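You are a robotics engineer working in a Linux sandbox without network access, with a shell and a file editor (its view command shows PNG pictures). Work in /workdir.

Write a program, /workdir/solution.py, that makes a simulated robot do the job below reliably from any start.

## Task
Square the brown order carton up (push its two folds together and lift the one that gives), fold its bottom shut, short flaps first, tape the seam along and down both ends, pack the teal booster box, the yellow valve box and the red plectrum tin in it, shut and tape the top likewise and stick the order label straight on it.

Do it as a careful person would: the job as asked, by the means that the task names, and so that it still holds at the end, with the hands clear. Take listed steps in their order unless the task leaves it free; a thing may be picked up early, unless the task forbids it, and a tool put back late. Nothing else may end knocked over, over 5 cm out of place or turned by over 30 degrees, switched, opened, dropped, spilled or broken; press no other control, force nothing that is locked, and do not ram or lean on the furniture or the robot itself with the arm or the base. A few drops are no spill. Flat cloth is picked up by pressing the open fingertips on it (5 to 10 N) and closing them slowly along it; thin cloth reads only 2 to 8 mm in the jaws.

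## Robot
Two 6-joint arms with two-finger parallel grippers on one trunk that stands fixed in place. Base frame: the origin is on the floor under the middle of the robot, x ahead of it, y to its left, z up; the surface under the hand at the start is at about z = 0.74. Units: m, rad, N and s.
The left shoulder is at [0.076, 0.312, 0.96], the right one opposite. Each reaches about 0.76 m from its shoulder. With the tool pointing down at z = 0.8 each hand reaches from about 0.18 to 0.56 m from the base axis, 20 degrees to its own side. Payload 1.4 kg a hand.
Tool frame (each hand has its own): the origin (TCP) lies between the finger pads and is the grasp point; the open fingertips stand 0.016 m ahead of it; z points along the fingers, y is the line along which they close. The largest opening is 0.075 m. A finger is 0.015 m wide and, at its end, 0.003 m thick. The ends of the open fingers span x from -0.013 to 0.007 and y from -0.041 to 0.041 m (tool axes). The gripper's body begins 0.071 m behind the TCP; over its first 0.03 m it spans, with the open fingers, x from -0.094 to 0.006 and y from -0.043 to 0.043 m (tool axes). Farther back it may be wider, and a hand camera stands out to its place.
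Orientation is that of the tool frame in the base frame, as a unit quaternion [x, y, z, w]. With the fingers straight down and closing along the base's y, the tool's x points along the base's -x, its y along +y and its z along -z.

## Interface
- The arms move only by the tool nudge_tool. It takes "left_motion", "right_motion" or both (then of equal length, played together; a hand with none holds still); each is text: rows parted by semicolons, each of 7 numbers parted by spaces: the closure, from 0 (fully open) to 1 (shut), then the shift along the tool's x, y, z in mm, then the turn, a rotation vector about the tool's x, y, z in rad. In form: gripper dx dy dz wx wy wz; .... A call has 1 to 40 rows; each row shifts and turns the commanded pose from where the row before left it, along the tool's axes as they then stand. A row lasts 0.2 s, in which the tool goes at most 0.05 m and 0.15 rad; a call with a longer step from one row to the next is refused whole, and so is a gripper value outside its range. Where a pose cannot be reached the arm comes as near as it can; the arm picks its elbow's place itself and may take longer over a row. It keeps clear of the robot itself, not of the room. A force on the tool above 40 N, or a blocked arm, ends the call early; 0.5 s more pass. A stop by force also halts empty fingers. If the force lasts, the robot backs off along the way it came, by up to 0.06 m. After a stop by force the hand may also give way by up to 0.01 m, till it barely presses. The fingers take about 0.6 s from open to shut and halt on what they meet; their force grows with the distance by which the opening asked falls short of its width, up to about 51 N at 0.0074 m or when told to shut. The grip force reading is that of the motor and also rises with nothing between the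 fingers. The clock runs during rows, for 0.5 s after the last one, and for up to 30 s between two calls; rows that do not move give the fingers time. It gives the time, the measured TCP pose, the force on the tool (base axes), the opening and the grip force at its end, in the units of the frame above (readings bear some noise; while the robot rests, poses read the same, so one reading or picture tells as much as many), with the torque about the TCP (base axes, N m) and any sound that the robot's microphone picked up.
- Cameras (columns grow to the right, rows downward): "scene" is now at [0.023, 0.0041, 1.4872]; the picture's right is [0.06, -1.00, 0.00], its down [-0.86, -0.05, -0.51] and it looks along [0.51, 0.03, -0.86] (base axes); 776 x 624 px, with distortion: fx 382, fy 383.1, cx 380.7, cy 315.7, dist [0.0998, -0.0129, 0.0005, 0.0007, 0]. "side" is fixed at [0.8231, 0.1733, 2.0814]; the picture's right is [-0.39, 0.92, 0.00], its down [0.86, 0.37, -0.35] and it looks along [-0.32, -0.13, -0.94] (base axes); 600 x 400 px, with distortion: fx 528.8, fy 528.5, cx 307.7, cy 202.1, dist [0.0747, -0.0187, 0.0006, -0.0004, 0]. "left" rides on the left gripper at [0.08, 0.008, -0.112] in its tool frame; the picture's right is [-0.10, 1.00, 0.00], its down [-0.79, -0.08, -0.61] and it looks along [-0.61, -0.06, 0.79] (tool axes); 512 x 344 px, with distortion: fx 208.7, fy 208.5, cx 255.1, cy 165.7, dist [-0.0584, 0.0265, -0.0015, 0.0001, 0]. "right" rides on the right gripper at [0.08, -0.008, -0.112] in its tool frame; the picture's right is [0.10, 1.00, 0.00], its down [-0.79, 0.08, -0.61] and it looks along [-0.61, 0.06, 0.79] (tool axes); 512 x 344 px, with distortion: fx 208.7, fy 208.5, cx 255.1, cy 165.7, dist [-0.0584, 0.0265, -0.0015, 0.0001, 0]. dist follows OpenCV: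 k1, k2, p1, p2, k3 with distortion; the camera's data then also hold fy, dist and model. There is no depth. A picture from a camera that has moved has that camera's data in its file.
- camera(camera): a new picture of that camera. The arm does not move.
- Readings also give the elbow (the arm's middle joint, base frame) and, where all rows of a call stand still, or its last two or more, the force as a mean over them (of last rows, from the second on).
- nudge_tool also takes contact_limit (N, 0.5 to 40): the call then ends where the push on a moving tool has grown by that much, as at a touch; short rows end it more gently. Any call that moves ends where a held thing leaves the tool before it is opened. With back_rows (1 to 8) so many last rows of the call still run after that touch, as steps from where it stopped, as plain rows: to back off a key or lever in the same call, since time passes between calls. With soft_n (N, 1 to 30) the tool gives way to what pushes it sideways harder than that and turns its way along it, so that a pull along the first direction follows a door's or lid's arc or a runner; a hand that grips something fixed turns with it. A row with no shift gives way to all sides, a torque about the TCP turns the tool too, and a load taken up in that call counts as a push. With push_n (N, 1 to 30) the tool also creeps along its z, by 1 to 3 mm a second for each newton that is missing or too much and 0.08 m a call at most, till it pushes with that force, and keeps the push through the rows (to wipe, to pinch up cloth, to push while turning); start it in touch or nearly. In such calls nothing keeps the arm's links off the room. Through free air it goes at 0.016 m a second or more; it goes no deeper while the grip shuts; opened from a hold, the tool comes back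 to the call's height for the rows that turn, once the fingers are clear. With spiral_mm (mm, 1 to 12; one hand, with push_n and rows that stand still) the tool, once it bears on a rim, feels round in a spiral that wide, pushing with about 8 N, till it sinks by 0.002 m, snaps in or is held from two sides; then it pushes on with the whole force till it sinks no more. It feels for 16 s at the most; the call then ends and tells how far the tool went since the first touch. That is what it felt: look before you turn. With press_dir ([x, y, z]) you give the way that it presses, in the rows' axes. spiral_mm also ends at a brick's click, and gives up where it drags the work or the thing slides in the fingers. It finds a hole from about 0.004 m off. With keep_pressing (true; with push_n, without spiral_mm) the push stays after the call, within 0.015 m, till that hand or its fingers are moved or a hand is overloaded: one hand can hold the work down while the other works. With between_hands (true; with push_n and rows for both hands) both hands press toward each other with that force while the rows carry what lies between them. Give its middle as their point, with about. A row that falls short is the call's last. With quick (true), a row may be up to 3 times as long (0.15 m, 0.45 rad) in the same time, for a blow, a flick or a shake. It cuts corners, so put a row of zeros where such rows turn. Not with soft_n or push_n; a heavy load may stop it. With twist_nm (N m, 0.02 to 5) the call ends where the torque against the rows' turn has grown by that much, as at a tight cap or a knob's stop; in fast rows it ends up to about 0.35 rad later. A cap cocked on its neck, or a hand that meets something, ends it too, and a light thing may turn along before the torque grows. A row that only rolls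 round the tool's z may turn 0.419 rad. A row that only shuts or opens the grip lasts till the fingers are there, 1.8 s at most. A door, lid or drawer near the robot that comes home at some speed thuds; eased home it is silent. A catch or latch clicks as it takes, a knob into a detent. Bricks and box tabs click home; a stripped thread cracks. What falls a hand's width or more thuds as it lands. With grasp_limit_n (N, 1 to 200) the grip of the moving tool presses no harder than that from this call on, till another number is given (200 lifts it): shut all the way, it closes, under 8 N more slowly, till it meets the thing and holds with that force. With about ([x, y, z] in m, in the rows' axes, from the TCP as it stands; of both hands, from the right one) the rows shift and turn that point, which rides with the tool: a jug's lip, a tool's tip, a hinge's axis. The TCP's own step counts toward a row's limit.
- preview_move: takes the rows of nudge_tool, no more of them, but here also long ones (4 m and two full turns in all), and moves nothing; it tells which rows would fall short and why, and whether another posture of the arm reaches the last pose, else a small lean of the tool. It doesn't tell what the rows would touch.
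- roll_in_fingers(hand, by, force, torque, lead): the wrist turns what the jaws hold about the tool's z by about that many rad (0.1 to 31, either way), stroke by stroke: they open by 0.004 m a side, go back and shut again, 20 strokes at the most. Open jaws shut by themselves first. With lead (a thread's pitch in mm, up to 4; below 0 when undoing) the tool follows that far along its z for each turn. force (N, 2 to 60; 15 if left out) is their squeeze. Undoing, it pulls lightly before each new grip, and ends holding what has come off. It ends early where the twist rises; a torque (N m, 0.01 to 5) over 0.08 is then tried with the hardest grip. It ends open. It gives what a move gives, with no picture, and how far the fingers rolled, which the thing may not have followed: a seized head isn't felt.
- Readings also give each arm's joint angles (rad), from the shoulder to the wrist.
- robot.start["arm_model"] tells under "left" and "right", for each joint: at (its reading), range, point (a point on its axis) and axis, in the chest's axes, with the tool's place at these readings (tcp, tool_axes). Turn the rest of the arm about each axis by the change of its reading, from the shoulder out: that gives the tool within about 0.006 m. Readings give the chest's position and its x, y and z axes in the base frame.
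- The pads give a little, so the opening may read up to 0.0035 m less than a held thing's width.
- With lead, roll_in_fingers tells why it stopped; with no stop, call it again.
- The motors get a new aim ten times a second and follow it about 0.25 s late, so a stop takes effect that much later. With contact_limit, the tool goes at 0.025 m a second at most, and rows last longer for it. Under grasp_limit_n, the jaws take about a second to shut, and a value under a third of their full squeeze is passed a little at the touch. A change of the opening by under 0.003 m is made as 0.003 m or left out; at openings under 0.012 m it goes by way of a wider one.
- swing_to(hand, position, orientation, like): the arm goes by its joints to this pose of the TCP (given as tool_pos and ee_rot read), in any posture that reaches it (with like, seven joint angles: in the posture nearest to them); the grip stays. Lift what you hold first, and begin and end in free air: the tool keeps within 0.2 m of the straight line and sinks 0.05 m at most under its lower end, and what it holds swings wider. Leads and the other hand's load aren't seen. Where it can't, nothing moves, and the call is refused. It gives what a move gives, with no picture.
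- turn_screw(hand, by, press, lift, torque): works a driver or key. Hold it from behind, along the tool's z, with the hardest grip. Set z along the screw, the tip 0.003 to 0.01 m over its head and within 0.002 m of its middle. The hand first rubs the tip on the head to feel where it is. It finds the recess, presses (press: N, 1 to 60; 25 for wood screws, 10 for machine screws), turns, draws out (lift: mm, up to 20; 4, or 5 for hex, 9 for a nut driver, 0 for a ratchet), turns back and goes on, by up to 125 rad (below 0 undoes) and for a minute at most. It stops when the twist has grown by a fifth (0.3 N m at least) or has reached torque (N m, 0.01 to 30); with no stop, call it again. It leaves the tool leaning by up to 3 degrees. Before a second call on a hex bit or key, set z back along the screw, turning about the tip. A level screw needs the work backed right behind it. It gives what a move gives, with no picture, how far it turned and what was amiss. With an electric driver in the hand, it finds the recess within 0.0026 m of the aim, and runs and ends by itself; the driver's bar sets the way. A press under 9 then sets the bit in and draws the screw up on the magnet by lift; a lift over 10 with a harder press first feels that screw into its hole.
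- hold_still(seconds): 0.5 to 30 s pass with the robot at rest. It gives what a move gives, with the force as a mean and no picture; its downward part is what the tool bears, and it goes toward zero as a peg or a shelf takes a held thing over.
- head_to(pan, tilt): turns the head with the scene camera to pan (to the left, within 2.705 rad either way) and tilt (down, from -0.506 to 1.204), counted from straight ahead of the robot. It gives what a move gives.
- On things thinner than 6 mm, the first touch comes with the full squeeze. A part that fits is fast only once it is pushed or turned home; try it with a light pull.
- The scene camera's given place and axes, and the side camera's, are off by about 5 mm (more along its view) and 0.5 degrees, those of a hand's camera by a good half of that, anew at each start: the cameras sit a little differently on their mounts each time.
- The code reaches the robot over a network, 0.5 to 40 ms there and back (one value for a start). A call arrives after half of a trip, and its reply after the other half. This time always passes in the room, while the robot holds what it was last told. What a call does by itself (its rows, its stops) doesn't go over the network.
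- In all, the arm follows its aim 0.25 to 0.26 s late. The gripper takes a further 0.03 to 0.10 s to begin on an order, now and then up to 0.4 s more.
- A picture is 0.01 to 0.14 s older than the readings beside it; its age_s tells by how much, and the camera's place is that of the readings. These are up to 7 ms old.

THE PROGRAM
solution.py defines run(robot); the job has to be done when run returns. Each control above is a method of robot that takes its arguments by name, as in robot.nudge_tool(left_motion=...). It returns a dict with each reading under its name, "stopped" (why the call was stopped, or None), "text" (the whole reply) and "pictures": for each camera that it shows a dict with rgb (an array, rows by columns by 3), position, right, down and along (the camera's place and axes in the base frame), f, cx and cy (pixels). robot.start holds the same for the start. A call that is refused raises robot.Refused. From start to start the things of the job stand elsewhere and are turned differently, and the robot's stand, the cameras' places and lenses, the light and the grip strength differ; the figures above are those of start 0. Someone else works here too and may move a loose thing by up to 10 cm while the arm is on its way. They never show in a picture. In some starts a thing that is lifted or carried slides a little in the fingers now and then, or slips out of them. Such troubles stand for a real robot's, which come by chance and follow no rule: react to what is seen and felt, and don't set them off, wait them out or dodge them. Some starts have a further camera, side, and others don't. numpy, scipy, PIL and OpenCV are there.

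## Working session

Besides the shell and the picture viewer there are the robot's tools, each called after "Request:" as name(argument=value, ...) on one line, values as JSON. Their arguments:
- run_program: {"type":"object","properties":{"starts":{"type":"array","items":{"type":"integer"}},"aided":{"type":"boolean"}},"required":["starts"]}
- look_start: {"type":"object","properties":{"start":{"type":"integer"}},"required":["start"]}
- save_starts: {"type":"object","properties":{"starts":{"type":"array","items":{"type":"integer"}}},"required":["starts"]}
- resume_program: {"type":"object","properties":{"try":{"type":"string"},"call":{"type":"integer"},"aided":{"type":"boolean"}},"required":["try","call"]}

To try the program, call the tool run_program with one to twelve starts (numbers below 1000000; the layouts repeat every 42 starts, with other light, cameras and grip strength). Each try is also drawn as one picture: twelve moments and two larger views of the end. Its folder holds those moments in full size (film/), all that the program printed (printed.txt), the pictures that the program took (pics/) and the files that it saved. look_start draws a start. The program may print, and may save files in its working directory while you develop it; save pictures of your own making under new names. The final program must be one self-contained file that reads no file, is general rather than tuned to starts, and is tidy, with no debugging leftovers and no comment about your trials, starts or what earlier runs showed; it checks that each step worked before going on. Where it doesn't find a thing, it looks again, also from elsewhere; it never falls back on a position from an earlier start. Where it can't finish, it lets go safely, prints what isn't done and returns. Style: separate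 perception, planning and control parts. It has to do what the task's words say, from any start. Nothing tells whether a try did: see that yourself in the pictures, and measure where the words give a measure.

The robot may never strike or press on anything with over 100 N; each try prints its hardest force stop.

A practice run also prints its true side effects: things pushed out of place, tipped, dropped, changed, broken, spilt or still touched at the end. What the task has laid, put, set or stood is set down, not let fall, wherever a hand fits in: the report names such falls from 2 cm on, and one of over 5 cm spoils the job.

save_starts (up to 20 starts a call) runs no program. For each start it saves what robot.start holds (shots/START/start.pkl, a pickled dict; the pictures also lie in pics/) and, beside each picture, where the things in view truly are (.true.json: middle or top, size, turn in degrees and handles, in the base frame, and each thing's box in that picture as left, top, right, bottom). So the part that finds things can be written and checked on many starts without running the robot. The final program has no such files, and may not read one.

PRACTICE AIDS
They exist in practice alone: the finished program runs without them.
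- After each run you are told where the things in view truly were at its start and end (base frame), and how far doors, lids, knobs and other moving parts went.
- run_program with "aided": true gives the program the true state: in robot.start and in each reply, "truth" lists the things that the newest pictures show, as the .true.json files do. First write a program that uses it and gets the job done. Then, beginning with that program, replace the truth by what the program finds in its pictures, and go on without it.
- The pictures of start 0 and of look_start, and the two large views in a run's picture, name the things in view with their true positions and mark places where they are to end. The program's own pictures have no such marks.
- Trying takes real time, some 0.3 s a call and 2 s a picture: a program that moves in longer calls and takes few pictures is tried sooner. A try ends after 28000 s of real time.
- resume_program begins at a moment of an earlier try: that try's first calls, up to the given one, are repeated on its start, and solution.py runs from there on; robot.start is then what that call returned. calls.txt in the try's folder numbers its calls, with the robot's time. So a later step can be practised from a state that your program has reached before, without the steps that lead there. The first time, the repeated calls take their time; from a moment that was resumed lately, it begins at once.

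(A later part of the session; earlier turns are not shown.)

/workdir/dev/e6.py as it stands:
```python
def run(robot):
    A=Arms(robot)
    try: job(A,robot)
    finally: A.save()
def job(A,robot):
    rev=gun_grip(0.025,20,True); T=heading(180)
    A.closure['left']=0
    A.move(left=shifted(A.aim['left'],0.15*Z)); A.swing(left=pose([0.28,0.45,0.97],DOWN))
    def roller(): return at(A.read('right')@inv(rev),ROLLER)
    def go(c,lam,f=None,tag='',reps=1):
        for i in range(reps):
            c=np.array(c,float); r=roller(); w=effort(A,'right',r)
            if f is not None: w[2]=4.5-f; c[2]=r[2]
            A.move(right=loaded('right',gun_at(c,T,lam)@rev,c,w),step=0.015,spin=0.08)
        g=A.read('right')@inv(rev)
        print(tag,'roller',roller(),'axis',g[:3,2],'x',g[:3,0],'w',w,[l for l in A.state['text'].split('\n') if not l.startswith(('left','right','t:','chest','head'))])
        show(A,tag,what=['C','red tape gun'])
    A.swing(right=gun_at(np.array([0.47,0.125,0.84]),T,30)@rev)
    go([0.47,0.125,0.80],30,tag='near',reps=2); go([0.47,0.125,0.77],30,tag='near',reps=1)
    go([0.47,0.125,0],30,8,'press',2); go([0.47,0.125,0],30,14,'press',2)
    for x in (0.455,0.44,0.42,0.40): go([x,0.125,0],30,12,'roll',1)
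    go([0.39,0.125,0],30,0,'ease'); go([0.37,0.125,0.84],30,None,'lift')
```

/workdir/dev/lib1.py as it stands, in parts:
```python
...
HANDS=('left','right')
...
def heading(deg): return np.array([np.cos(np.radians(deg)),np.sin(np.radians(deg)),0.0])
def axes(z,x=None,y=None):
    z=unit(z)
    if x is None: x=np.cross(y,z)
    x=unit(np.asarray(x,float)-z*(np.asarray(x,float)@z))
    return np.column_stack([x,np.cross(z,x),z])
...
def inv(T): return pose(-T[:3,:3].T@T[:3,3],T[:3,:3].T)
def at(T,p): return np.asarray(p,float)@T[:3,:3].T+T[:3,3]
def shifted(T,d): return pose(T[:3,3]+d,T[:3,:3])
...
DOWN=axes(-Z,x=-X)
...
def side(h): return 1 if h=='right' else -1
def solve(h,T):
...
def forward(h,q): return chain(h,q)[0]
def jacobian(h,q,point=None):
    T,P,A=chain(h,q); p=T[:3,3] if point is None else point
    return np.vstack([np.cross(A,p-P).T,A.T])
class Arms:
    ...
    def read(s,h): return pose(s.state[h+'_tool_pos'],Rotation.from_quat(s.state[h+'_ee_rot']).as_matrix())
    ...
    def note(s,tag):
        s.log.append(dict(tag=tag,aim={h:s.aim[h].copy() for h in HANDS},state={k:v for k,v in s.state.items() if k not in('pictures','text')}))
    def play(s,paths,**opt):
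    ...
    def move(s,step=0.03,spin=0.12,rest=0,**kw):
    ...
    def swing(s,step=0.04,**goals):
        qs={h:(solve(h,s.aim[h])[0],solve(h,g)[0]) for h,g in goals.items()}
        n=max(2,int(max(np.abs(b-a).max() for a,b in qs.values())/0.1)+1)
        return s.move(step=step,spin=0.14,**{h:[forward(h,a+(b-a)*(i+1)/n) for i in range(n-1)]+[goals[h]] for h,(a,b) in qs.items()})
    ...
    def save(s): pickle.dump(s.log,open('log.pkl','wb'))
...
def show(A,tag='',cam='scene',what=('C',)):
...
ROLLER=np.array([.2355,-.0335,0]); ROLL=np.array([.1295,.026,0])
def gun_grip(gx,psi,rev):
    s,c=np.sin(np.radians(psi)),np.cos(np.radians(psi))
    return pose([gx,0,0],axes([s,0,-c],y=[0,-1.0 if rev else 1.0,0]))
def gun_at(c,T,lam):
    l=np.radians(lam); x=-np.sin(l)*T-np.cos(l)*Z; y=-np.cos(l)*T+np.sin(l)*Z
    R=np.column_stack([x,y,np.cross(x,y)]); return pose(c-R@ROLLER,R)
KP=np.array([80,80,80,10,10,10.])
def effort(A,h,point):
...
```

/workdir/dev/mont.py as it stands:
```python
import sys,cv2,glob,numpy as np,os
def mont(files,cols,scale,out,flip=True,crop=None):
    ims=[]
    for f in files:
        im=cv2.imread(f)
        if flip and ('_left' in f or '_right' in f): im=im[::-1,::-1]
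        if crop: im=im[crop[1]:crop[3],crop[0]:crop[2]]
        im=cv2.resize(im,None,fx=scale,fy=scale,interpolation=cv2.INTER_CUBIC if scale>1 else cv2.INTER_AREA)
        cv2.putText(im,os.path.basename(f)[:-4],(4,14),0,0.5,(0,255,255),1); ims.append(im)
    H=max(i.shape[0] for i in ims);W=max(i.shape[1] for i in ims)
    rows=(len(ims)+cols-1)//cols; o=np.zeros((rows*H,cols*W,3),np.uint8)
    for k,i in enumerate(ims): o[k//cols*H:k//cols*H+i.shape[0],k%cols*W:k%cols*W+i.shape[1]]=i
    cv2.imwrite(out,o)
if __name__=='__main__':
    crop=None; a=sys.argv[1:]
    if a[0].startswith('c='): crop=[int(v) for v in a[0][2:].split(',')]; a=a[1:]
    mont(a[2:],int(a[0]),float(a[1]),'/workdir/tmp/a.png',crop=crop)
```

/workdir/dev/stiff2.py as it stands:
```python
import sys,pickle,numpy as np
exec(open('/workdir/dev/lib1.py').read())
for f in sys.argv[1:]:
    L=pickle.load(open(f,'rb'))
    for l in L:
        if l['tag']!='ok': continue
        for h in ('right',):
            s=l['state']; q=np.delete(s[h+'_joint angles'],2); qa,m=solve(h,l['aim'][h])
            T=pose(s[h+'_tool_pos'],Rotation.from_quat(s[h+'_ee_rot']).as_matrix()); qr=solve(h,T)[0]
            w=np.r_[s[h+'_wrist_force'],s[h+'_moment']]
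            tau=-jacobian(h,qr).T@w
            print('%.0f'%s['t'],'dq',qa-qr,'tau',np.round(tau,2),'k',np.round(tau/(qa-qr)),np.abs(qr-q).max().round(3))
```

Request:
resume_program(try="011_start8", call=43, aided=true)

```text
start 8: the program ran to its end; ended at 105 s after 30 calls; force stops 0; side effects: mo gun is still touched; mo gun does not stay where it was left; picture: runs/015_start8/film.png
truly, at the start (base frame, m): brown order carton middle [0.465, 0.09, 0.742], turned -90.0 degrees; teal booster box middle [0.403, 0.35, 0.765], turned -90.0 degrees; brown order carton inside top [0.42, 0.09, 0.818], turned -90.0 degrees; yellow valve box middle [0.486, 0.35, 0.764], turned -90.0 degrees; red plectrum tin middle [0.568, 0.35, 0.755], turned -90.0 degrees; order label middle [0.669, -0.15, 0.815], turned -90.0 degrees; brown order carton back bottom flap middle [0.376, -0.06, 0.751], turned to 0.0 degrees (shut 90.0, open 0.0); brown order carton front bottom flap middle [0.376, 0.09, 0.742], turned to 0.0 degrees (shut 90.0, open 0.0); brown order carton left bottom flap middle [0.38, 0.125, 0.748], turned to 0.0 degrees (shut 90.0, open 0.0); brown order carton back wall middle [0.465, -0.06, 0.751], turned to 178.0 degrees (shut 90.0, open 0.0); order tray middle [0.485, 0.35, 0.746], turned -90.0 degrees; brown order carton left wall middle [0.465, 0.125, 0.748], turned to 2.0 degrees (shut 90.0, open 0.0); brown order carton back top flap middle [0.554, -0.06, 0.751], turned to 0.0 degrees (shut 90.0, open 0.0); brown order carton left top flap middle [0.55, 0.125, 0.748], turned to 0.0 degrees (shut 90.0, open 0.0); brown order carton front top flap middle [0.554, 0.09, 0.742], turned to 0.0 degrees (shut 90.0, open 0.0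); red tape gun middle [0.496, -0.3, 0.769], turned 0.0 degrees
truly, at the end (base frame, m): brown order carton middle [0.466, 0.09, 0.742], turned -90.0 degrees; teal booster box middle [0.403, 0.35, 0.765], turned -90.0 degrees; brown order carton inside top [0.422, 0.09, 0.818], turned -90.0 degrees; yellow valve box middle [0.486, 0.35, 0.764], turned -90.0 degrees; red plectrum tin middle [0.568, 0.35, 0.755], turned -90.0 degrees; order label middle [0.669, -0.15, 0.815], turned -90.0 degrees; red tape gun middle [0.639, 0.143, 1.167], turned -16.0 degrees; order tray middle [0.485, 0.35, 0.746], turned -90.0 degrees; kitchen scale tare button middle [0.544, 0.645, 0.899], slid to -0.0 (shut 0.0, open 0.002); brown order carton left bottom flap middle [0.381, 0.125, 0.748], turned to 0.3 degrees (shut 90.0, open 0.0); grey glazing bar middle [0.403, 0.405, 0.558], turned 0.0 degrees; grey glazing bar middle [0.403, 0.365, 0.558], turned 0.0 degrees; brown order carton left wall middle [0.466, 0.125, 0.748], turned to 2.0 degrees (shut 90.0, open 0.0); brown order carton front bottom flap middle [0.377, 0.09, 0.742], turned to 0.1 degrees (shut 90.0, open 0.0); kitchen scale middle [0.63, 0.7, 0.889], turned -90.0 degrees; carton leaflet middle [0.788, 0.257, 0.873], turned -85.0 degrees
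truly, parts that move: brown order carton back bottom flap turns from 90 (shut) to 0 (open) degrees: 0 at the start, 0 to 0 on the way, 0 at the end; brown order carton front bottom flap turns from 90 (shut) to 0 (open) degrees: 0 at the start, 0 to 0.1 on the way, 0.1 at the end; brown order carton left bottom flap turns from 90 (shut) to 0 (open) degrees: 0 at the start, 0 to 0.3 on the way, 0.3 at the end; brown order carton back wall turns from 90 (shut) to 0 (open) degrees: 178 at the start, 178 to 178 on the way, 178 at the end; brown order carton left wall turns from 90 (shut) to 0 (open) degrees: 2 at the start, 2 to 2 on the way, 2 at the end; brown order carton back top flap turns from 90 (shut) to 0 (open) degrees: 0 at the start, 0 to 0 on the way, 0 at the end; brown order carton left top flap turns from 90 (shut) to 0 (open) degrees: 0 at the start, 0 to 0 on the way, 0 at the end; brown order carton front top flap turns from 90 (shut) to 0 (open) degrees: 0 at the start, 0 to 0 on the way, 0 at the end
0.09, 0.742] -90.0 0 red tape [0.375, 0.002, 1.361] -28.0 91  FL [1.2, -0.3, 0.1] FR [0.1, -1.7, -4.0]
  ! out of reach right -1.747 [-0.568  1.297  2.45  -3.283  2.515 -2.792]
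roll roller [ 0.43  -0.238  1.225] axis [-0.935 -0.31  -0.17 ] x [ 0.305 -0.951  0.057] w [ -512.995 -3397.469    -7.5    1358.662 -3199.724  1013.667] ['stops so far: 1']
roll t 87.8 C [0.466, 0.09, 0.742] -90.0 0 red tape [0.377, -0.094, 1.262] -72.0 99  FL [0.6, 0.2, -0.2] FR [0.2, 0.5, -1.6]
  ! out of reach right -1.902 [-0.615  0.943  2.724 -3.438  2.362 -2.825]
roll roller [ 0.525 -0.247  1.259] axis [-0.91  -0.087 -0.405] x [ 0.134 -0.987 -0.088] w [ 307.776  113.864   -7.5    -75.057 -203.555 -160.819] ['stops so far: 1']
roll t 91.1 C [0.466, 0.09, 0.742] -90.0 0 red tape [0.489, -0.103, 1.312] -82.0 113  FL [-0.7, 0.6, 0.2] FR [-6.4, -8.0, -7.3]
  ! out of reach right -2.693 [-0.828  0.21   0.244  4.229  1.45   2.639]
roll roller [ 0.525 -0.247  1.259] axis [-0.91  -0.087 -0.406] x [ 0.135 -0.987 -0.092] w [ 398.779 -534.284   -7.5     32.258   51.543   17.823] ['stops so far: 1']
roll t 92.0 C [0.466, 0.09, 0.742] -90.0 0 red tape [0.489, -0.103, 1.312] -82.0 113  FL [0.8, -0.7, -0.8] FR [-6.7, -7.5, -8.0]
  ! out of reach right -2.212 [-0.281  0.115  0.244  3.748  0.3    2.38 ]
roll roller [ 0.529 -0.245  1.26 ] axis [-0.913 -0.085 -0.399] x [ 0.128 -0.988 -0.083] w [724.942  79.929  -7.5   188.661 218.261 -91.559] ['stops so far: 1']
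roll t 93.5 C [0.466, 0.09, 0.742] -90.0 0 red tape [0.495, -0.101, 1.312] -83.0 112  FL [0.3, 0.1, -0.4] FR [-6.7, -7.5, -7.4]
  ! out of reach right -3.371 [-3.014  2.798  0.619 -4.907  1.992  1.548]
ease roller [0.774 0.172 0.932] axis [-0.634 -0.532 -0.561] x [ 0.752 -0.254 -0.609] w [ 365.081  976.556    4.5     95.797  -12.064 -304.002] ['stops so far: 1']
ease t 100.7 C [0.466, 0.09, 0.742] -90.0 0 red tape [0.674, 0.17, 1.017] -21.0 120  FL [-0.6, -0.6, -0.4] FR [1.3, 3.7, -4.8]
  ! out of reach right -2.781 [ 1.601 -4.317  2.78   3.046  2.295 -0.914]
  ! stopped in row 2 (right hand): the arm was blocked; the commanded pose is now the measured one
lift roller [0.725 0.157 1.057] axis [-0.665 -0.534 -0.522] x [ 0.694 -0.182 -0.697] w [1675.224 1549.516  124.664 -194.887  189.842 -444.468] ['stops so far: 2', 'stopped in row 2 (right hand): the arm was blocked; the commanded pose is now the measured one']
lift t 105.1 C [0.466, 0.09, 0.742] -90.0 0 red tape [0.639, 0.143, 1.167] -16.0 119  FL [-1.1, -0.6, 1.0] FR [-1.6, -0.9, -0.7]
```

```bash
cd /workdir; head -14 runs/015_start8/printed.txt | cut -c1-330; python3 dev/stiff2.py runs/015_start8/log.pkl | cut -c1-100 | head -8
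```

```text
near roller [0.471 0.12  0.798] axis [-0.008 -1.     0.016] x [ 0.503 -0.017 -0.864] w [-11.598 -10.539 -22.907  10.506  -6.901  -1.292] []
near t 69.2 C [0.466, 0.09, 0.742] -90.0 0 red tape [0.44, 0.116, 0.936] -6.0 87  FL [5.0, 2.1, -0.2] FR [-1.1, 0.6, -1.2]
near roller [0.48  0.124 0.772] axis [-0.01  -1.    -0.002] x [ 0.517 -0.003 -0.856] w [-11.64  -11.054 -23.752  10.987  -7.088  -1.133] []
near t 70.3 C [0.466, 0.09, 0.742] -90.0 0 red tape [0.447, 0.117, 0.911] -5.0 88  FL [4.3, 1.7, 0.8] FR [0.0, 0.2, -0.1]
  ! stopped in row 17 (right hand): the arm was blocked; the commanded pose is now the measured one
press roller [0.434 0.095 0.967] axis [-0.014 -0.997  0.078] x [ 0.413 -0.077 -0.907] w [-0.  -0.  -3.5  0.   0.  -0. ] ['stops so far: 1']
press t 77.3 C [0.466, 0.09, 0.742] -90.0 0 red tape [0.418, 0.1, 1.108] -17.0 83  FL [1.2, -0.8, -0.7] FR [-6.8, -5.9, -11.1]
  ! out of reach right -1.656 [ 0.776  1.054  1.752 -3.192  0.97   0.203]
  ! out of reach right -1.708 [ 0.64   0.74   2.463 -3.244  1.022  0.014]
press roller [ 0.466 -0.037  1.252] axis [-0.469 -0.881 -0.057] x [ 0.765 -0.373 -0.526] w [348.43  204.592  -9.5   102.376  30.018 111.725] ['stops so far: 1']
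press t 84.4 C [0.466, 0.09, 0.742] -90.0 0 red tape [0.375, 0.002, 1.361] -28.0 91  FL [1.2, -0.3, 0.1] FR [0.1, -1.7, -4.0]
  ! out of reach right -1.747 [-0.568  1.297  2.45  -3.283  2.515 -2.792]
roll roller [ 0.43  -0.238  1.225] axis [-0.935 -0.31  -0.17 ] x [ 0.305 -0.951  0.057] w [ -512.995 -3397.469    -7.5    1358.662 -3199.724  1013.667] ['stops so far: 1']
roll t 87.8 C [0.466, 0.09, 0.742] -90.0 0 red tape [0.377, -0.094, 1.262] -72.0 99  FL [0.6, 0.2, -0.2] FR [0.2, 0.5, -1.6]
62 dq [ 0.     0.001 -0.002 -0.006  0.    -0.003] tau [-0.14 -3.17 -3.82 -1.64 -0.23 -0.21] k [  -83
65 dq [-0.001  0.002  0.001 -0.011 -0.003 -0.001] tau [ 0.31 -2.86 -2.92 -1.17 -0.46 -0.11] k [ -234
67 dq [-0.009  0.044  0.007 -0.079  0.006  0.029] tau [-1.27 -3.13 -4.81 -2.5   0.63 -0.61] k [ 142.
68 dq [-0.009  0.039  0.065 -0.16  -0.001  0.046] tau [ 0.19 -0.23 -0.12 -0.16  0.03 -0.19] k [-20. 
69 dq [-0.01   0.041  0.068 -0.17  -0.011  0.044] tau [-0.72 -0.8  -0.8  -0.48  0.3  -0.3 ] k [ 72. 
70 dq [-0.003  0.04   0.075 -0.157 -0.018  0.04 ] tau [ 0.04 -0.34 -0.3  -0.3  -0.04 -0.32] k [-16. 
77 dq [-0.008  0.095 -0.154  0.087 -0.017  0.005] tau [-1.06 -3.57 -5.07 -3.27  0.5  -0.56] k [ 135.
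80 dq [ 0.081  0.875 -0.527 -1.81   0.318  0.514] tau [-0.45 -1.07 -0.64 -0.66 -0.01 -0.33] k [-6. -
```

```bash
cd /workdir; python3 - <<'E'
s=open('dev/lib1.py').read()
s=s[:s.index('KP=np.array')]+'''KP=np.array([80,80,80,10,10,10.]); FRIC=np.array([.6,1.2,1.2,.12,.12,.12])
COM=np.array([0.11,0.01,0]); WEIGHT=4.0
def gun_torque(q,G): return jacobian('right',q,at(G,COM))[:3].T@(WEIGHT*Z)
class Gun:
    def __init__(s,A,grip): s.A=A; s.grip=grip
    def pose(s): return s.A.read('right')@inv(s.grip)
    def roller(s): return at(s.pose(),ROLLER)
    def load(s):
        q=solve('right',s.A.read('right'))[0]; G=s.pose()
        tau=KP*(solve('right',s.A.aim['right'])[0]-q)-gun_torque(q,G)
        Jt=jacobian('right',q,at(G,ROLLER))[:3].T
        F=np.linalg.lstsq(Jt/FRIC[:,None],tau/FRIC,rcond=None)[0]
        return F,tau-Jt@F
    def go(s,G,F,rest=np.zeros(6),**kw):
        q=solve('right',G@s.grip)[0]; Jt=jacobian('right',q,at(G,ROLLER))[:3].T
        dq=np.clip((gun_torque(q,G)+Jt@F+np.clip(rest,-1.5*FRIC,1.5*FRIC))/KP,-0.45,0.45)
        return s.A.move(right=forward('right',q+dq),**kw)
'''
open('dev/lib1.py','w').write(s)
import pickle,numpy as np
L=[l for l in pickle.load(open('runs/011_start8/log.pkl','rb')) if l['tag']=='ok']
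aim={h:v.tolist() for h,v in L[-1]['aim'].items()}
open('dev/e6.py','w').write('''def run(robot):
    A=Arms(robot); A.aim={h:np.array(v) for h,v in %r.items()}
    try: job(A,robot)
    finally: A.save()
def job(A,robot):
    rev=gun_grip(0.025,20,True); T=heading(180); gun=Gun(A,rev)
    A.closure['left']=0
    A.move(left=shifted(A.aim['left'],0.15*Z)); A.swing(left=pose([0.28,0.45,0.97],DOWN))
    def go(c,lam,f=None,tag='',reps=1):
        for i in range(reps):
            c=np.array(c,float); F,rest=gun.load()
            if f is not None: F[2]=-f; c[2]=gun.roller()[2]
            gun.go(gun_at(c,T,lam),np.clip(F,-15,15),rest,step=0.015,spin=0.08)
        g=gun.pose()
        print(tag,'roller',gun.roller(),'axis',g[:3,2],'x',g[:3,0],'load',*gun.load(),[l for l in A.state['text'].split('\\n') if not l.startswith(('left','right','t:','chest','head'))])
        show(A,tag,what=['C','red tape gun'])
    print(gun.load())
    gun.go(gun_at(np.array([0.47,0.125,0.84]),T,30),np.zeros(3))
    go([0.47,0.125,0.80],30,tag='near',reps=2); go([0.47,0.125,0.77],30,tag='near',reps=1)
    go([0.47,0.125,0],30,5,'press',2); go([0.47,0.125,0],30,10,'press',2)
    for x in (0.455,0.44,0.42,0.40): go([x,0.125,0],30,9,'roll',1)
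    go([0.39,0.125,0],30,0,'ease'); go([0.37,0.125,0.84],30,None,'lift')
'''%aim)
E
cd dev; cat lib1.py e6.py > ../solution.py
```

```text
(no output)
```

Request:
resume_program(try="011_start8", call=43, aided=true)

```text
start 8: the program ran to its end; ended at 83 s after 26 calls; force stops 0; side effects: mo gun is still touched; picture: runs/016_start8/film.png
truly, at the start (base frame, m): brown order carton middle [0.465, 0.09, 0.742], turned -90.0 degrees; teal booster box middle [0.403, 0.35, 0.765], turned -90.0 degrees; brown order carton inside top [0.42, 0.09, 0.818], turned -90.0 degrees; yellow valve box middle [0.486, 0.35, 0.764], turned -90.0 degrees; red plectrum tin middle [0.568, 0.35, 0.755], turned -90.0 degrees; order label middle [0.669, -0.15, 0.815], turned -90.0 degrees; brown order carton back bottom flap middle [0.376, -0.06, 0.751], turned to 0.0 degrees (shut 90.0, open 0.0); brown order carton front bottom flap middle [0.376, 0.09, 0.742], turned to 0.0 degrees (shut 90.0, open 0.0); brown order carton left bottom flap middle [0.38, 0.125, 0.748], turned to 0.0 degrees (shut 90.0, open 0.0); brown order carton back wall middle [0.465, -0.06, 0.751], turned to 178.0 degrees (shut 90.0, open 0.0); order tray middle [0.485, 0.35, 0.746], turned -90.0 degrees; brown order carton left wall middle [0.465, 0.125, 0.748], turned to 2.0 degrees (shut 90.0, open 0.0); brown order carton back top flap middle [0.554, -0.06, 0.751], turned to 0.0 degrees (shut 90.0, open 0.0); brown order carton left top flap middle [0.55, 0.125, 0.748], turned to 0.0 degrees (shut 90.0, open 0.0); brown order carton front top flap middle [0.554, 0.09, 0.742], turned to 0.0 degrees (shut 90.0, open 0.0); red tape gun middle [0.496, -0.3, 0.769],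 turned 0.0 degrees
truly, at the end (base frame, m): brown order carton middle [0.466, 0.09, 0.742], turned -90.0 degrees; teal booster box middle [0.403, 0.35, 0.765], turned -90.0 degrees; brown order carton inside top [0.421, 0.09, 0.818], turned -90.0 degrees; yellow valve box middle [0.486, 0.35, 0.764], turned -90.0 degrees; red plectrum tin middle [0.568, 0.35, 0.755], turned -90.0 degrees; order label middle [0.669, -0.15, 0.815], turned -90.0 degrees; red tape gun middle [0.32, 0.094, 0.924], turned -23.0 degrees; brown order carton left bottom flap middle [0.381, 0.125, 0.748], turned to 0.4 degrees (shut 90.0, open 0.0); brown order carton front bottom flap middle [0.377, 0.09, 0.742], turned to 0.0 degrees (shut 90.0, open 0.0); brown order carton left wall middle [0.466, 0.125, 0.748], turned to 2.0 degrees (shut 90.0, open 0.0); brown order carton back bottom flap middle [0.377, -0.06, 0.751], turned to 0.0 degrees (shut 90.0, open 0.0); order tray middle [0.485, 0.35, 0.746], turned -90.0 degrees; kitchen scale tare button middle [0.544, 0.645, 0.899], slid to -0.0 (shut 0.0, open 0.002); brown order carton back wall middle [0.466, -0.06, 0.751], turned to 178.0 degrees (shut 90.0, open 0.0); brown order carton left top flap middle [0.551, 0.125, 0.748], turned to 0.0 degrees (shut 90.0, open 0.0); brown order carton front top flap middle [0.555, 0.089, 0.742], turned to 0.0 degrees (shut 90.0, open 0.0)
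truly, parts that move: brown order carton back bottom flap turns from 90 (shut) to 0 (open) degrees: 0 at the start, 0 to 0 on the way, 0 at the end; brown order carton front bottom flap turns from 90 (shut) to 0 (open) degrees: 0 at the start, 0 to 0.1 on the way, 0 at the end; brown order carton left bottom flap turns from 90 (shut) to 0 (open) degrees: 0 at the start, 0 to 0.4 on the way, 0.4 at the end; brown order carton back wall turns from 90 (shut) to 0 (open) degrees: 178 at the start, 178 to 178 on the way, 178 at the end; brown order carton left wall turns from 90 (shut) to 0 (open) degrees: 2 at the start, 2 to 2 on the way, 2 at the end; brown order carton back top flap turns from 90 (shut) to 0 (open) degrees: 0 at the start, 0 to 0 on the way, 0 at the end; brown order carton left top flap turns from 90 (shut) to 0 (open) degrees: 0 at the start, 0 to 0 on the way, 0 at the end; brown order carton front top flap turns from 90 (shut) to 0 (open) degrees: 0 at the start, 0 to 0 on the way, 0 at the end
 0.772] axis [-0.003 -1.    -0.005] x [ 0.506  0.003 -0.863] load [ 1.655  1.849 -4.661] [-0.066 -0.465  0.032  0.039 -0.054 -0.079] []
press t 72.1 C [0.466, 0.09, 0.742] -90.0 0 red tape [0.442, 0.118, 0.911] -4.0 88  FL [4.1, 2.4, 1.1] FR [1.0, 1.0, -1.4]
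press roller [0.469 0.124 0.768] axis [ 0.004 -1.     0.003] x [ 0.498 -0.    -0.867] load [ 1.128  1.026 -9.861] [ 0.066 -0.222 -0.702  0.043 -0.035 -0.068] []
press t 74.4 C [0.466, 0.09, 0.742] -90.0 0 red tape [0.442, 0.118, 0.911] -4.0 88  FL [3.6, 1.8, 0.7] FR [-2.5, -1.5, 2.7]
roll roller [0.465 0.127 0.769] axis [ 0.005 -1.     0.001] x [ 0.516  0.002 -0.857] load [-1.063 -1.312 -5.359] [ 0.709 -0.408  1.267 -0.013  0.057 -0.005] []
roll t 75.3 C [0.466, 0.09, 0.742] -90.0 0 red tape [0.437, 0.118, 0.91] -4.0 88  FL [3.1, 1.3, 1.4] FR [5.7, 3.1, 3.1]
roll roller [0.441 0.121 0.766] axis [ 0.002 -1.     0.011] x [ 0.51  -0.009 -0.86 ] load [-2.088 -2.079 -7.6  ] [ 0.416  0.281  0.426 -0.035  0.071  0.059] []
roll t 76.6 C [0.466, 0.09, 0.742] -90.0 0 red tape [0.416, 0.115, 0.91] -5.0 87  FL [3.1, 2.8, 0.0] FR [4.6, 3.6, 5.7]
  ! stopped in row 2 (right hand): the arm was blocked; the commanded pose is now the measured one
roll roller [0.427 0.124 0.77 ] axis [-0.006 -1.    -0.   ] x [ 0.514 -0.003 -0.858] load [ 0.527  0.367 -4.408] [ 0.089 -0.172  0.014  0.014 -0.011 -0.029] ['stops so far: 1', 'stopped in row 2 (right hand): the arm was blocked; the commanded pose is now the measured one']
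roll t 78.2 C [0.466, 0.09, 0.742] -90.0 0 red tape [0.399, 0.116, 0.91] -5.0 88  FL [0.6, 0.3, 0.4] FR [0.3, -0.4, -0.4]
roll roller [0.406 0.126 0.768] axis [ 0.01  -1.     0.005] x [ 0.512  0.001 -0.859] load [-2.077 -2.731 -4.448] [ 0.561  0.157  1.044 -0.036  0.073  0.042] ['stops so far: 1']
roll t 79.8 C [0.466, 0.09, 0.742] -90.0 0 red tape [0.38, 0.118, 0.91] -4.0 87  FL [-0.7, -0.1, -0.3] FR [3.5, 2.4, 3.3]
ease roller [0.391 0.128 0.771] axis [ 0.003 -1.    -0.003] x [ 0.501  0.004 -0.865] load [-2.178 -2.941  0.373] [ 0.68   0.129  2.001 -0.061  0.101  0.067] ['stops so far: 1']
ease t 81.1 C [0.466, 0.09, 0.742] -90.0 0 red tape [0.365, 0.118, 0.91] -4.0 88  FL [1.1, 0.7, -0.5] FR [4.9, 5.8, -0.1]
lift roller [0.329 0.086 0.783] axis [ 0.006 -0.993  0.12 ] x [ 0.387 -0.109 -0.916] load [-1.683 -3.295  6.067] [ 0.615  0.3   -0.128 -0.007  0.056  0.017] ['stops so far: 1']
lift t 82.9 C [0.466, 0.09, 0.742] -90.0 0 red tape [0.32, 0.094, 0.924] -23.0 81  FL [-0.9, -0.3, 0.2] FR [0.6, -0.5, -8.8]
```

```bash
cd /workdir; ls runs/016_start8/pics | grep scene.png | tr '\n' ' '; python3 dev/mont.py c=300,240,500,420 4 2.3 runs/016_start8/pics/0[4-9]*_scene.png
```

```text
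060_scene.png 062_scene.png 065_scene.png 068_scene.png 070_scene.png 072_scene.png 074_scene.png 076_scene.png 078_scene.png 080_scene.png 
```

View /workdir/tmp/a.png

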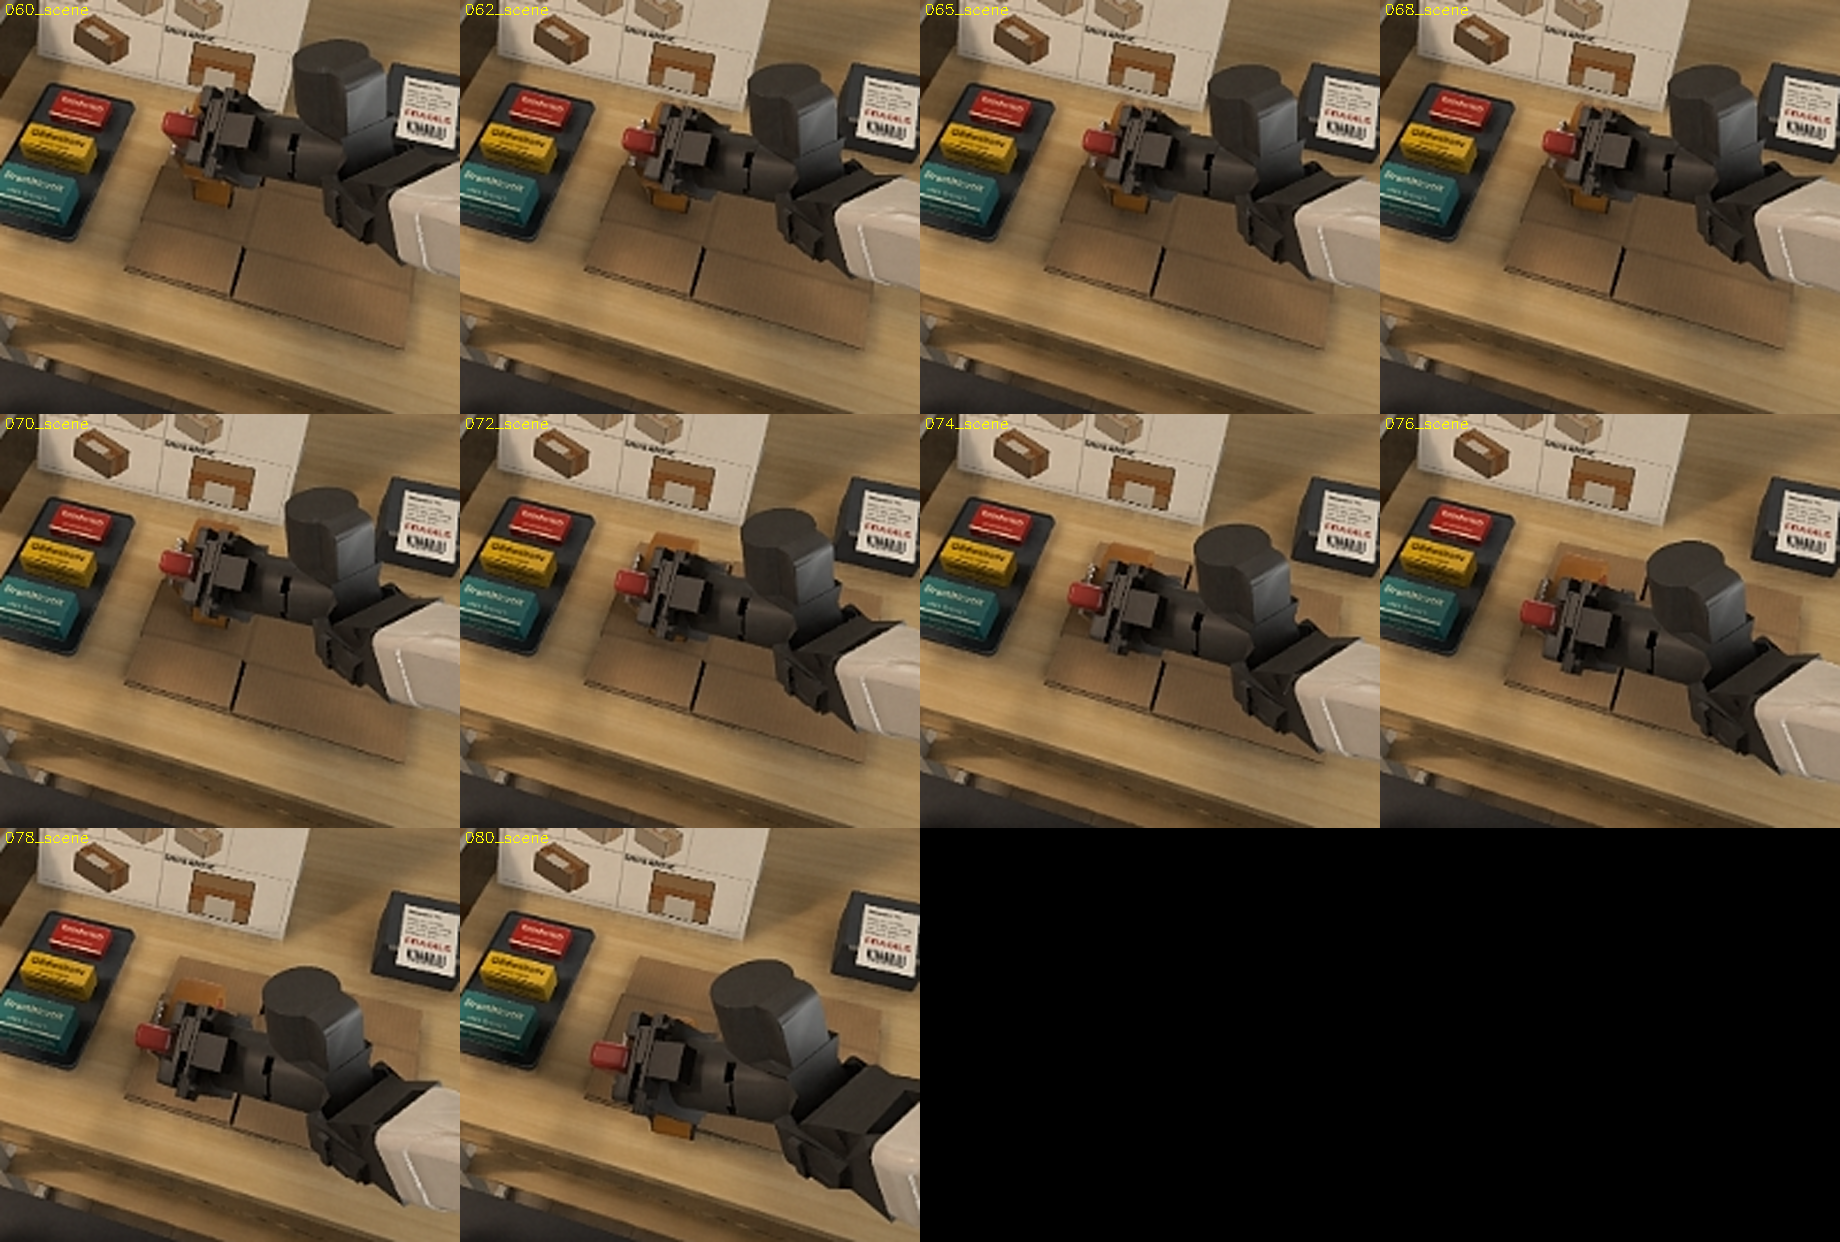

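```bash
cd /workdir; cat > dev/mk.py <<'E'
"""mk.py exp.py [try [call]] : lib + exp -> solution.py, with the aim of that moment embedded"""
import sys,pickle,glob,numpy as np
exp=sys.argv[1]; extra='RESUME=None\n'
if len(sys.argv)>2:
    d=glob.glob('/workdir/runs/%s*'%sys.argv[2])[0]
    calls=[l.split() for l in open(d+'/calls.txt') if l[0].isdigit()]
    moves=[c for c in calls if c[3]!='camera']
    c=moves[-1] if len(sys.argv)<4 else [c for c in moves if int(c[0])<=int(sys.argv[3])][-1]
    L=[l for l in pickle.load(open(d+'/log.pkl','rb')) if 'aim' in l]
    l=min(L,key=lambda l:abs(l['state']['t']-float(c[1])))
    assert abs(l['state']['t']-float(c[1]))<0.11,(l['state']['t'],c)
    extra='RESUME=%r\n'%dict(aim={h:v.tolist() for h,v in l['aim'].items()},closure=l.get('closure'))
    print('resume',d.split('/')[-1],'call',c[0])
run='''
def run(robot):
    A=Arms(robot)
    if RESUME:
        A.aim={h:np.array(v) for h,v in RESUME['aim'].items()}; A.closure=RESUME['closure'] or A.closure
    try: job(A,robot)
    finally: A.save()
'''
open('/workdir/solution.py','w').write(open('/workdir/dev/lib1.py').read()+extra+open('/workdir/dev/'+exp).read()+run)
E
sed -i "s/s.log.append(dict(tag=tag,aim=/s.log.append(dict(tag=tag,closure=dict(s.closure),aim=/" dev/lib1.py
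cat > dev/e7.py <<'E'
def job(A,robot):
    A.move(right=shifted(A.aim['right'],[0,0,0.05])); show(A,'a',what=['C'])
    A.move(right=shifted(A.aim['right'],[0.05,-0.2,0.02])); show(A,'a',what=['C'])
E
python3 dev/mk.py e7.py 016; head -3 runs/016_start8/calls.txt; tail -3 runs/016_start8/calls.txt
```

```text
resume 016_start8 call 68
1 3.0 s nudge_tool
2 4.3 s nudge_tool
3 5.0 s nudge_tool
67 81.2 s camera
68 82.9 s nudge_tool
69 82.9 s camera
```

Request:
resume_program(try="016_start8", call=68, aided=true)

```text
start 8: the program ran to its end; ended at 86 s after 4 calls; force stops 0; side effects: mo gun is still touched; picture: runs/017_start8/film.png
truly, at the start (base frame, m): brown order carton middle [0.465, 0.09, 0.742], turned -90.0 degrees; teal booster box middle [0.403, 0.35, 0.765], turned -90.0 degrees; brown order carton inside top [0.42, 0.09, 0.818], turned -90.0 degrees; yellow valve box middle [0.486, 0.35, 0.764], turned -90.0 degrees; red plectrum tin middle [0.568, 0.35, 0.755], turned -90.0 degrees; order label middle [0.669, -0.15, 0.815], turned -90.0 degrees; brown order carton back bottom flap middle [0.376, -0.06, 0.751], turned to 0.0 degrees (shut 90.0, open 0.0); brown order carton front bottom flap middle [0.376, 0.09, 0.742], turned to 0.0 degrees (shut 90.0, open 0.0); brown order carton left bottom flap middle [0.38, 0.125, 0.748], turned to 0.0 degrees (shut 90.0, open 0.0); brown order carton back wall middle [0.465, -0.06, 0.751], turned to 178.0 degrees (shut 90.0, open 0.0); order tray middle [0.485, 0.35, 0.746], turned -90.0 degrees; brown order carton left wall middle [0.465, 0.125, 0.748], turned to 2.0 degrees (shut 90.0, open 0.0); brown order carton back top flap middle [0.554, -0.06, 0.751], turned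 to 0.0 degrees (shut 90.0, open 0.0); brown order carton left top flap middle [0.55, 0.125, 0.748], turned to 0.0 degrees (shut 90.0, open 0.0); brown order carton front top flap middle [0.554, 0.09, 0.742], turned to 0.0 degrees (shut 90.0, open 0.0); red tape gun middle [0.496, -0.3, 0.769], turned 0.0 degrees
truly, at the end (base frame, m): brown order carton middle [0.466, 0.09, 0.742], turned -90.0 degrees; teal booster box middle [0.403, 0.35, 0.765], turned -90.0 degrees; brown order carton inside top [0.421, 0.09, 0.818], turned -90.0 degrees; yellow valve box middle [0.486, 0.35, 0.764], turned -90.0 degrees; red plectrum tin middle [0.568, 0.35, 0.755], turned -90.0 degrees; order label middle [0.669, -0.15, 0.815], turned -90.0 degrees; red tape gun middle [0.373, -0.096, 1.006], turned -20.0 degrees; brown order carton back bottom flap middle [0.377, -0.06, 0.751], turned to 0.0 degrees (shut 90.0, open 0.0); order tray middle [0.485, 0.35, 0.746], turned -90.0 degrees; kitchen scale tare button middle [0.544, 0.645, 0.899], slid to -0.0 (shut 0.0, open 0.002); brown order carton back wall middle [0.466, -0.06, 0.751], turned to 178.0 degrees (shut 90.0, open 0.0); brown order carton front bottom flap middle [0.377, 0.09, 0.742], turned to 0.0 degrees (shut 90.0, open 0.0); brown order carton back top flap middle [0.555, -0.06, 0.751], turned to 0.0 degrees (shut 90.0, open 0.0); brown order carton left bottom flap middle [0.381, 0.125, 0.748], turned to 0.4 degrees (shut 90.0, open 0.0); brown order carton left wall middle [0.466, 0.125, 0.748], turned to 2.0 degrees (shut 90.0, open 0.0); brown order carton front top flap middle [0.555, 0.089, 0.742], turned to 0.0 degrees (shut 90.0, open 0.0)
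truly, parts that move: brown order carton back bottom flap turns from 90 (shut) to 0 (open) degrees: 0 at the start, 0 to 0 on the way, 0 at the end; brown order carton front bottom flap turns from 90 (shut) to 0 (open) degrees: 0 at the start, 0 to 0.1 on the way, 0 at the end; brown order carton left bottom flap turns from 90 (shut) to 0 (open) degrees: 0 at the start, 0 to 0.4 on the way, 0.4 at the end; brown order carton back wall turns from 90 (shut) to 0 (open) degrees: 178 at the start, 178 to 178 on the way, 178 at the end; brown order carton left wall turns from 90 (shut) to 0 (open) degrees: 2 at the start, 2 to 2 on the way, 2 at the end; brown order carton back top flap turns from 90 (shut) to 0 (open) degrees: 0 at the start, 0 to 0 on the way, 0 at the end; brown order carton left top flap turns from 90 (shut) to 0 (open) degrees: 0 at the start, 0 to 0 on the way, 0 at the end; brown order carton front top flap turns from 90 (shut) to 0 (open) degrees: 0 at the start, 0 to 0 on the way, 0 at the end
a t 83.8 C [0.466, 0.09, 0.742] -90.0 0  FL [-1.0, 0.5, -0.2] FR [0.6, -0.1, -6.2]
a t 86.0 C [0.466, 0.09, 0.742] -90.0 0  FL [0.3, 0.3, 0.2] FR [-0.9, 1.8, -8.5]
```

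```bash
cd /workdir; python3 dev/mont.py c=300,240,500,420 2 3 $(ls runs/017_start8/pics/*_scene.png | tail -2)
```

```text
(no output)
```

View /workdir/tmp/a.png

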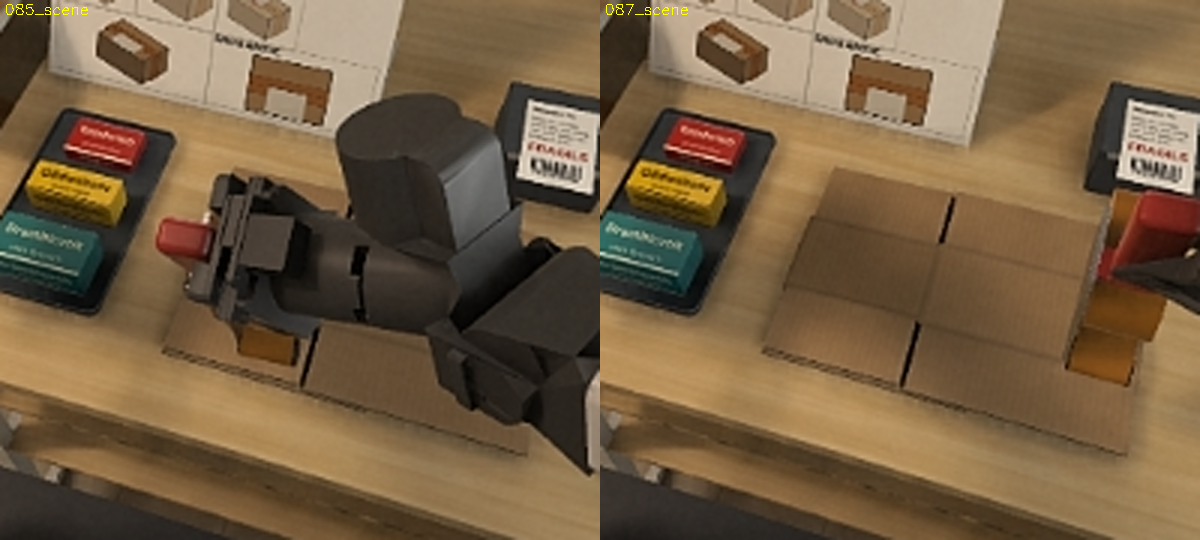

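```bash
cd /workdir
cat > dev/s2.py <<'E'
exec(open('/workdir/dev/lib1.py').read())
def sq(h,c,half,gam,beta,yaw=0,inside=1):
    a=heading(90+yaw); f=heading(yaw); m=a*side(h); w=f*np.cos(np.radians(beta))-Z*np.sin(np.radians(beta))
    g=np.radians(gam); R=axes(np.cos(g)*m+np.sin(g)*w,x=inside*(np.sin(g)*m-np.cos(g)*w))
    return pose(c-half*m-R@[0.007,0,0.016],R)
for inside in (1,-1):
  for half,z0,z1,zm in ((.11,.815,.865,.91),(.075,.865,.85,.92),(.075,.85,.815,.92)):
    print('inside',inside,'half',half)
    for x in (.30,.35,.40,.45,.5):
        out=[]
        for y in (0,.06,.12):
            best=(-9,)
            for gam in (20,30,40,50,60,70):
                for b0 in (0,10,20,30,40,50):
                    m=min(solve(h,sq(h,np.array([x,y,z]),half,gam,b0+db,0,inside))[1] for h in HANDS for z,db in((z0,0),(zm,20),(zm,45),(zm,70),(z1,90)))
                    best=max(best,(round(float(m),2),gam,b0))
            out.append(best)
        print(x,out)
E
python3 dev/s2.py
```

```text
inside 1 half 0.11
0.3 [(0.31, 20, 50), (0.02, 50, 50), (-0.2, 60, 50)]
0.35 [(0.34, 30, 40), (0.1, 40, 40), (-0.11, 50, 40)]
0.4 [(0.31, 20, 40), (0.13, 50, 30), (-0.04, 60, 30)]
0.45 [(0.31, 20, 30), (0.14, 30, 20), (0.01, 60, 20)]
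0.5 [(0.32, 30, 20), (0.14, 30, 10), (0.05, 50, 10)]
inside 1 half 0.075
0.3 [(0.16, 30, 40), (-0.12, 50, 50), (-0.29, 60, 30)]
0.35 [(0.22, 40, 50), (-0.03, 50, 30), (-0.2, 60, 50)]
0.4 [(0.26, 40, 30), (0.03, 50, 40), (-0.12, 60, 30)]
0.45 [(0.29, 40, 30), (0.08, 50, 20), (-0.07, 60, 20)]
0.5 [(0.3, 40, 20), (0.11, 50, 20), (-0.01, 60, 10)]
inside 1 half 0.075
0.3 [(0.15, 30, 50), (-0.12, 50, 50), (-0.29, 60, 30)]
0.35 [(0.22, 40, 50), (-0.03, 50, 30), (-0.2, 60, 50)]
0.4 [(0.26, 40, 30), (0.03, 50, 40), (-0.12, 60, 30)]
0.45 [(0.29, 40, 30), (0.09, 50, 30), (-0.06, 60, 30)]
0.5 [(0.3, 40, 20), (0.12, 50, 20), (-0.01, 60, 10)]
inside -1 half 0.11
0.3 [(0.11, 70, 30), (-0.02, 30, 50), (-0.06, 40, 40)]
0.35 [(0.15, 20, 50), (0.01, 70, 30), (0.0, 40, 30)]
0.4 [(0.2, 20, 40), (0.05, 40, 30), (-0.11, 50, 30)]
0.45 [(0.22, 20, 30), (-0.09, 30, 20), (-0.06, 40, 20)]
0.5 [(0.15, 20, 20), (-0.08, 20, 10), (-0.06, 30, 10)]
inside -1 half 0.075
0.3 [(0.27, 70, 30), (0.07, 20, 50), (0.04, 30, 40)]
0.35 [(0.27, 70, 20), (0.17, 20, 40), (0.06, 30, 30)]
0.4 [(0.28, 30, 40), (0.21, 30, 30), (0.1, 30, 20)]
0.45 [(0.32, 30, 30), (0.14, 50, 20), (0.1, 40, 20)]
0.5 [(0.27, 20, 20), (0.15, 20, 20), (0.07, 30, 10)]
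inside -1 half 0.075
0.3 [(0.26, 70, 30), (0.14, 70, 40), (0.02, 40, 50)]
0.35 [(0.27, 70, 20), (0.13, 20, 40), (0.07, 40, 40)]
0.4 [(0.33, 30, 40), (0.19, 30, 30), (0.12, 40, 30)]
0.45 [(0.33, 30, 30), (0.2, 20, 30), (0.17, 30, 20)]
0.5 [(0.22, 20, 20), (0.21, 20, 20), (0.11, 20, 10)]
```

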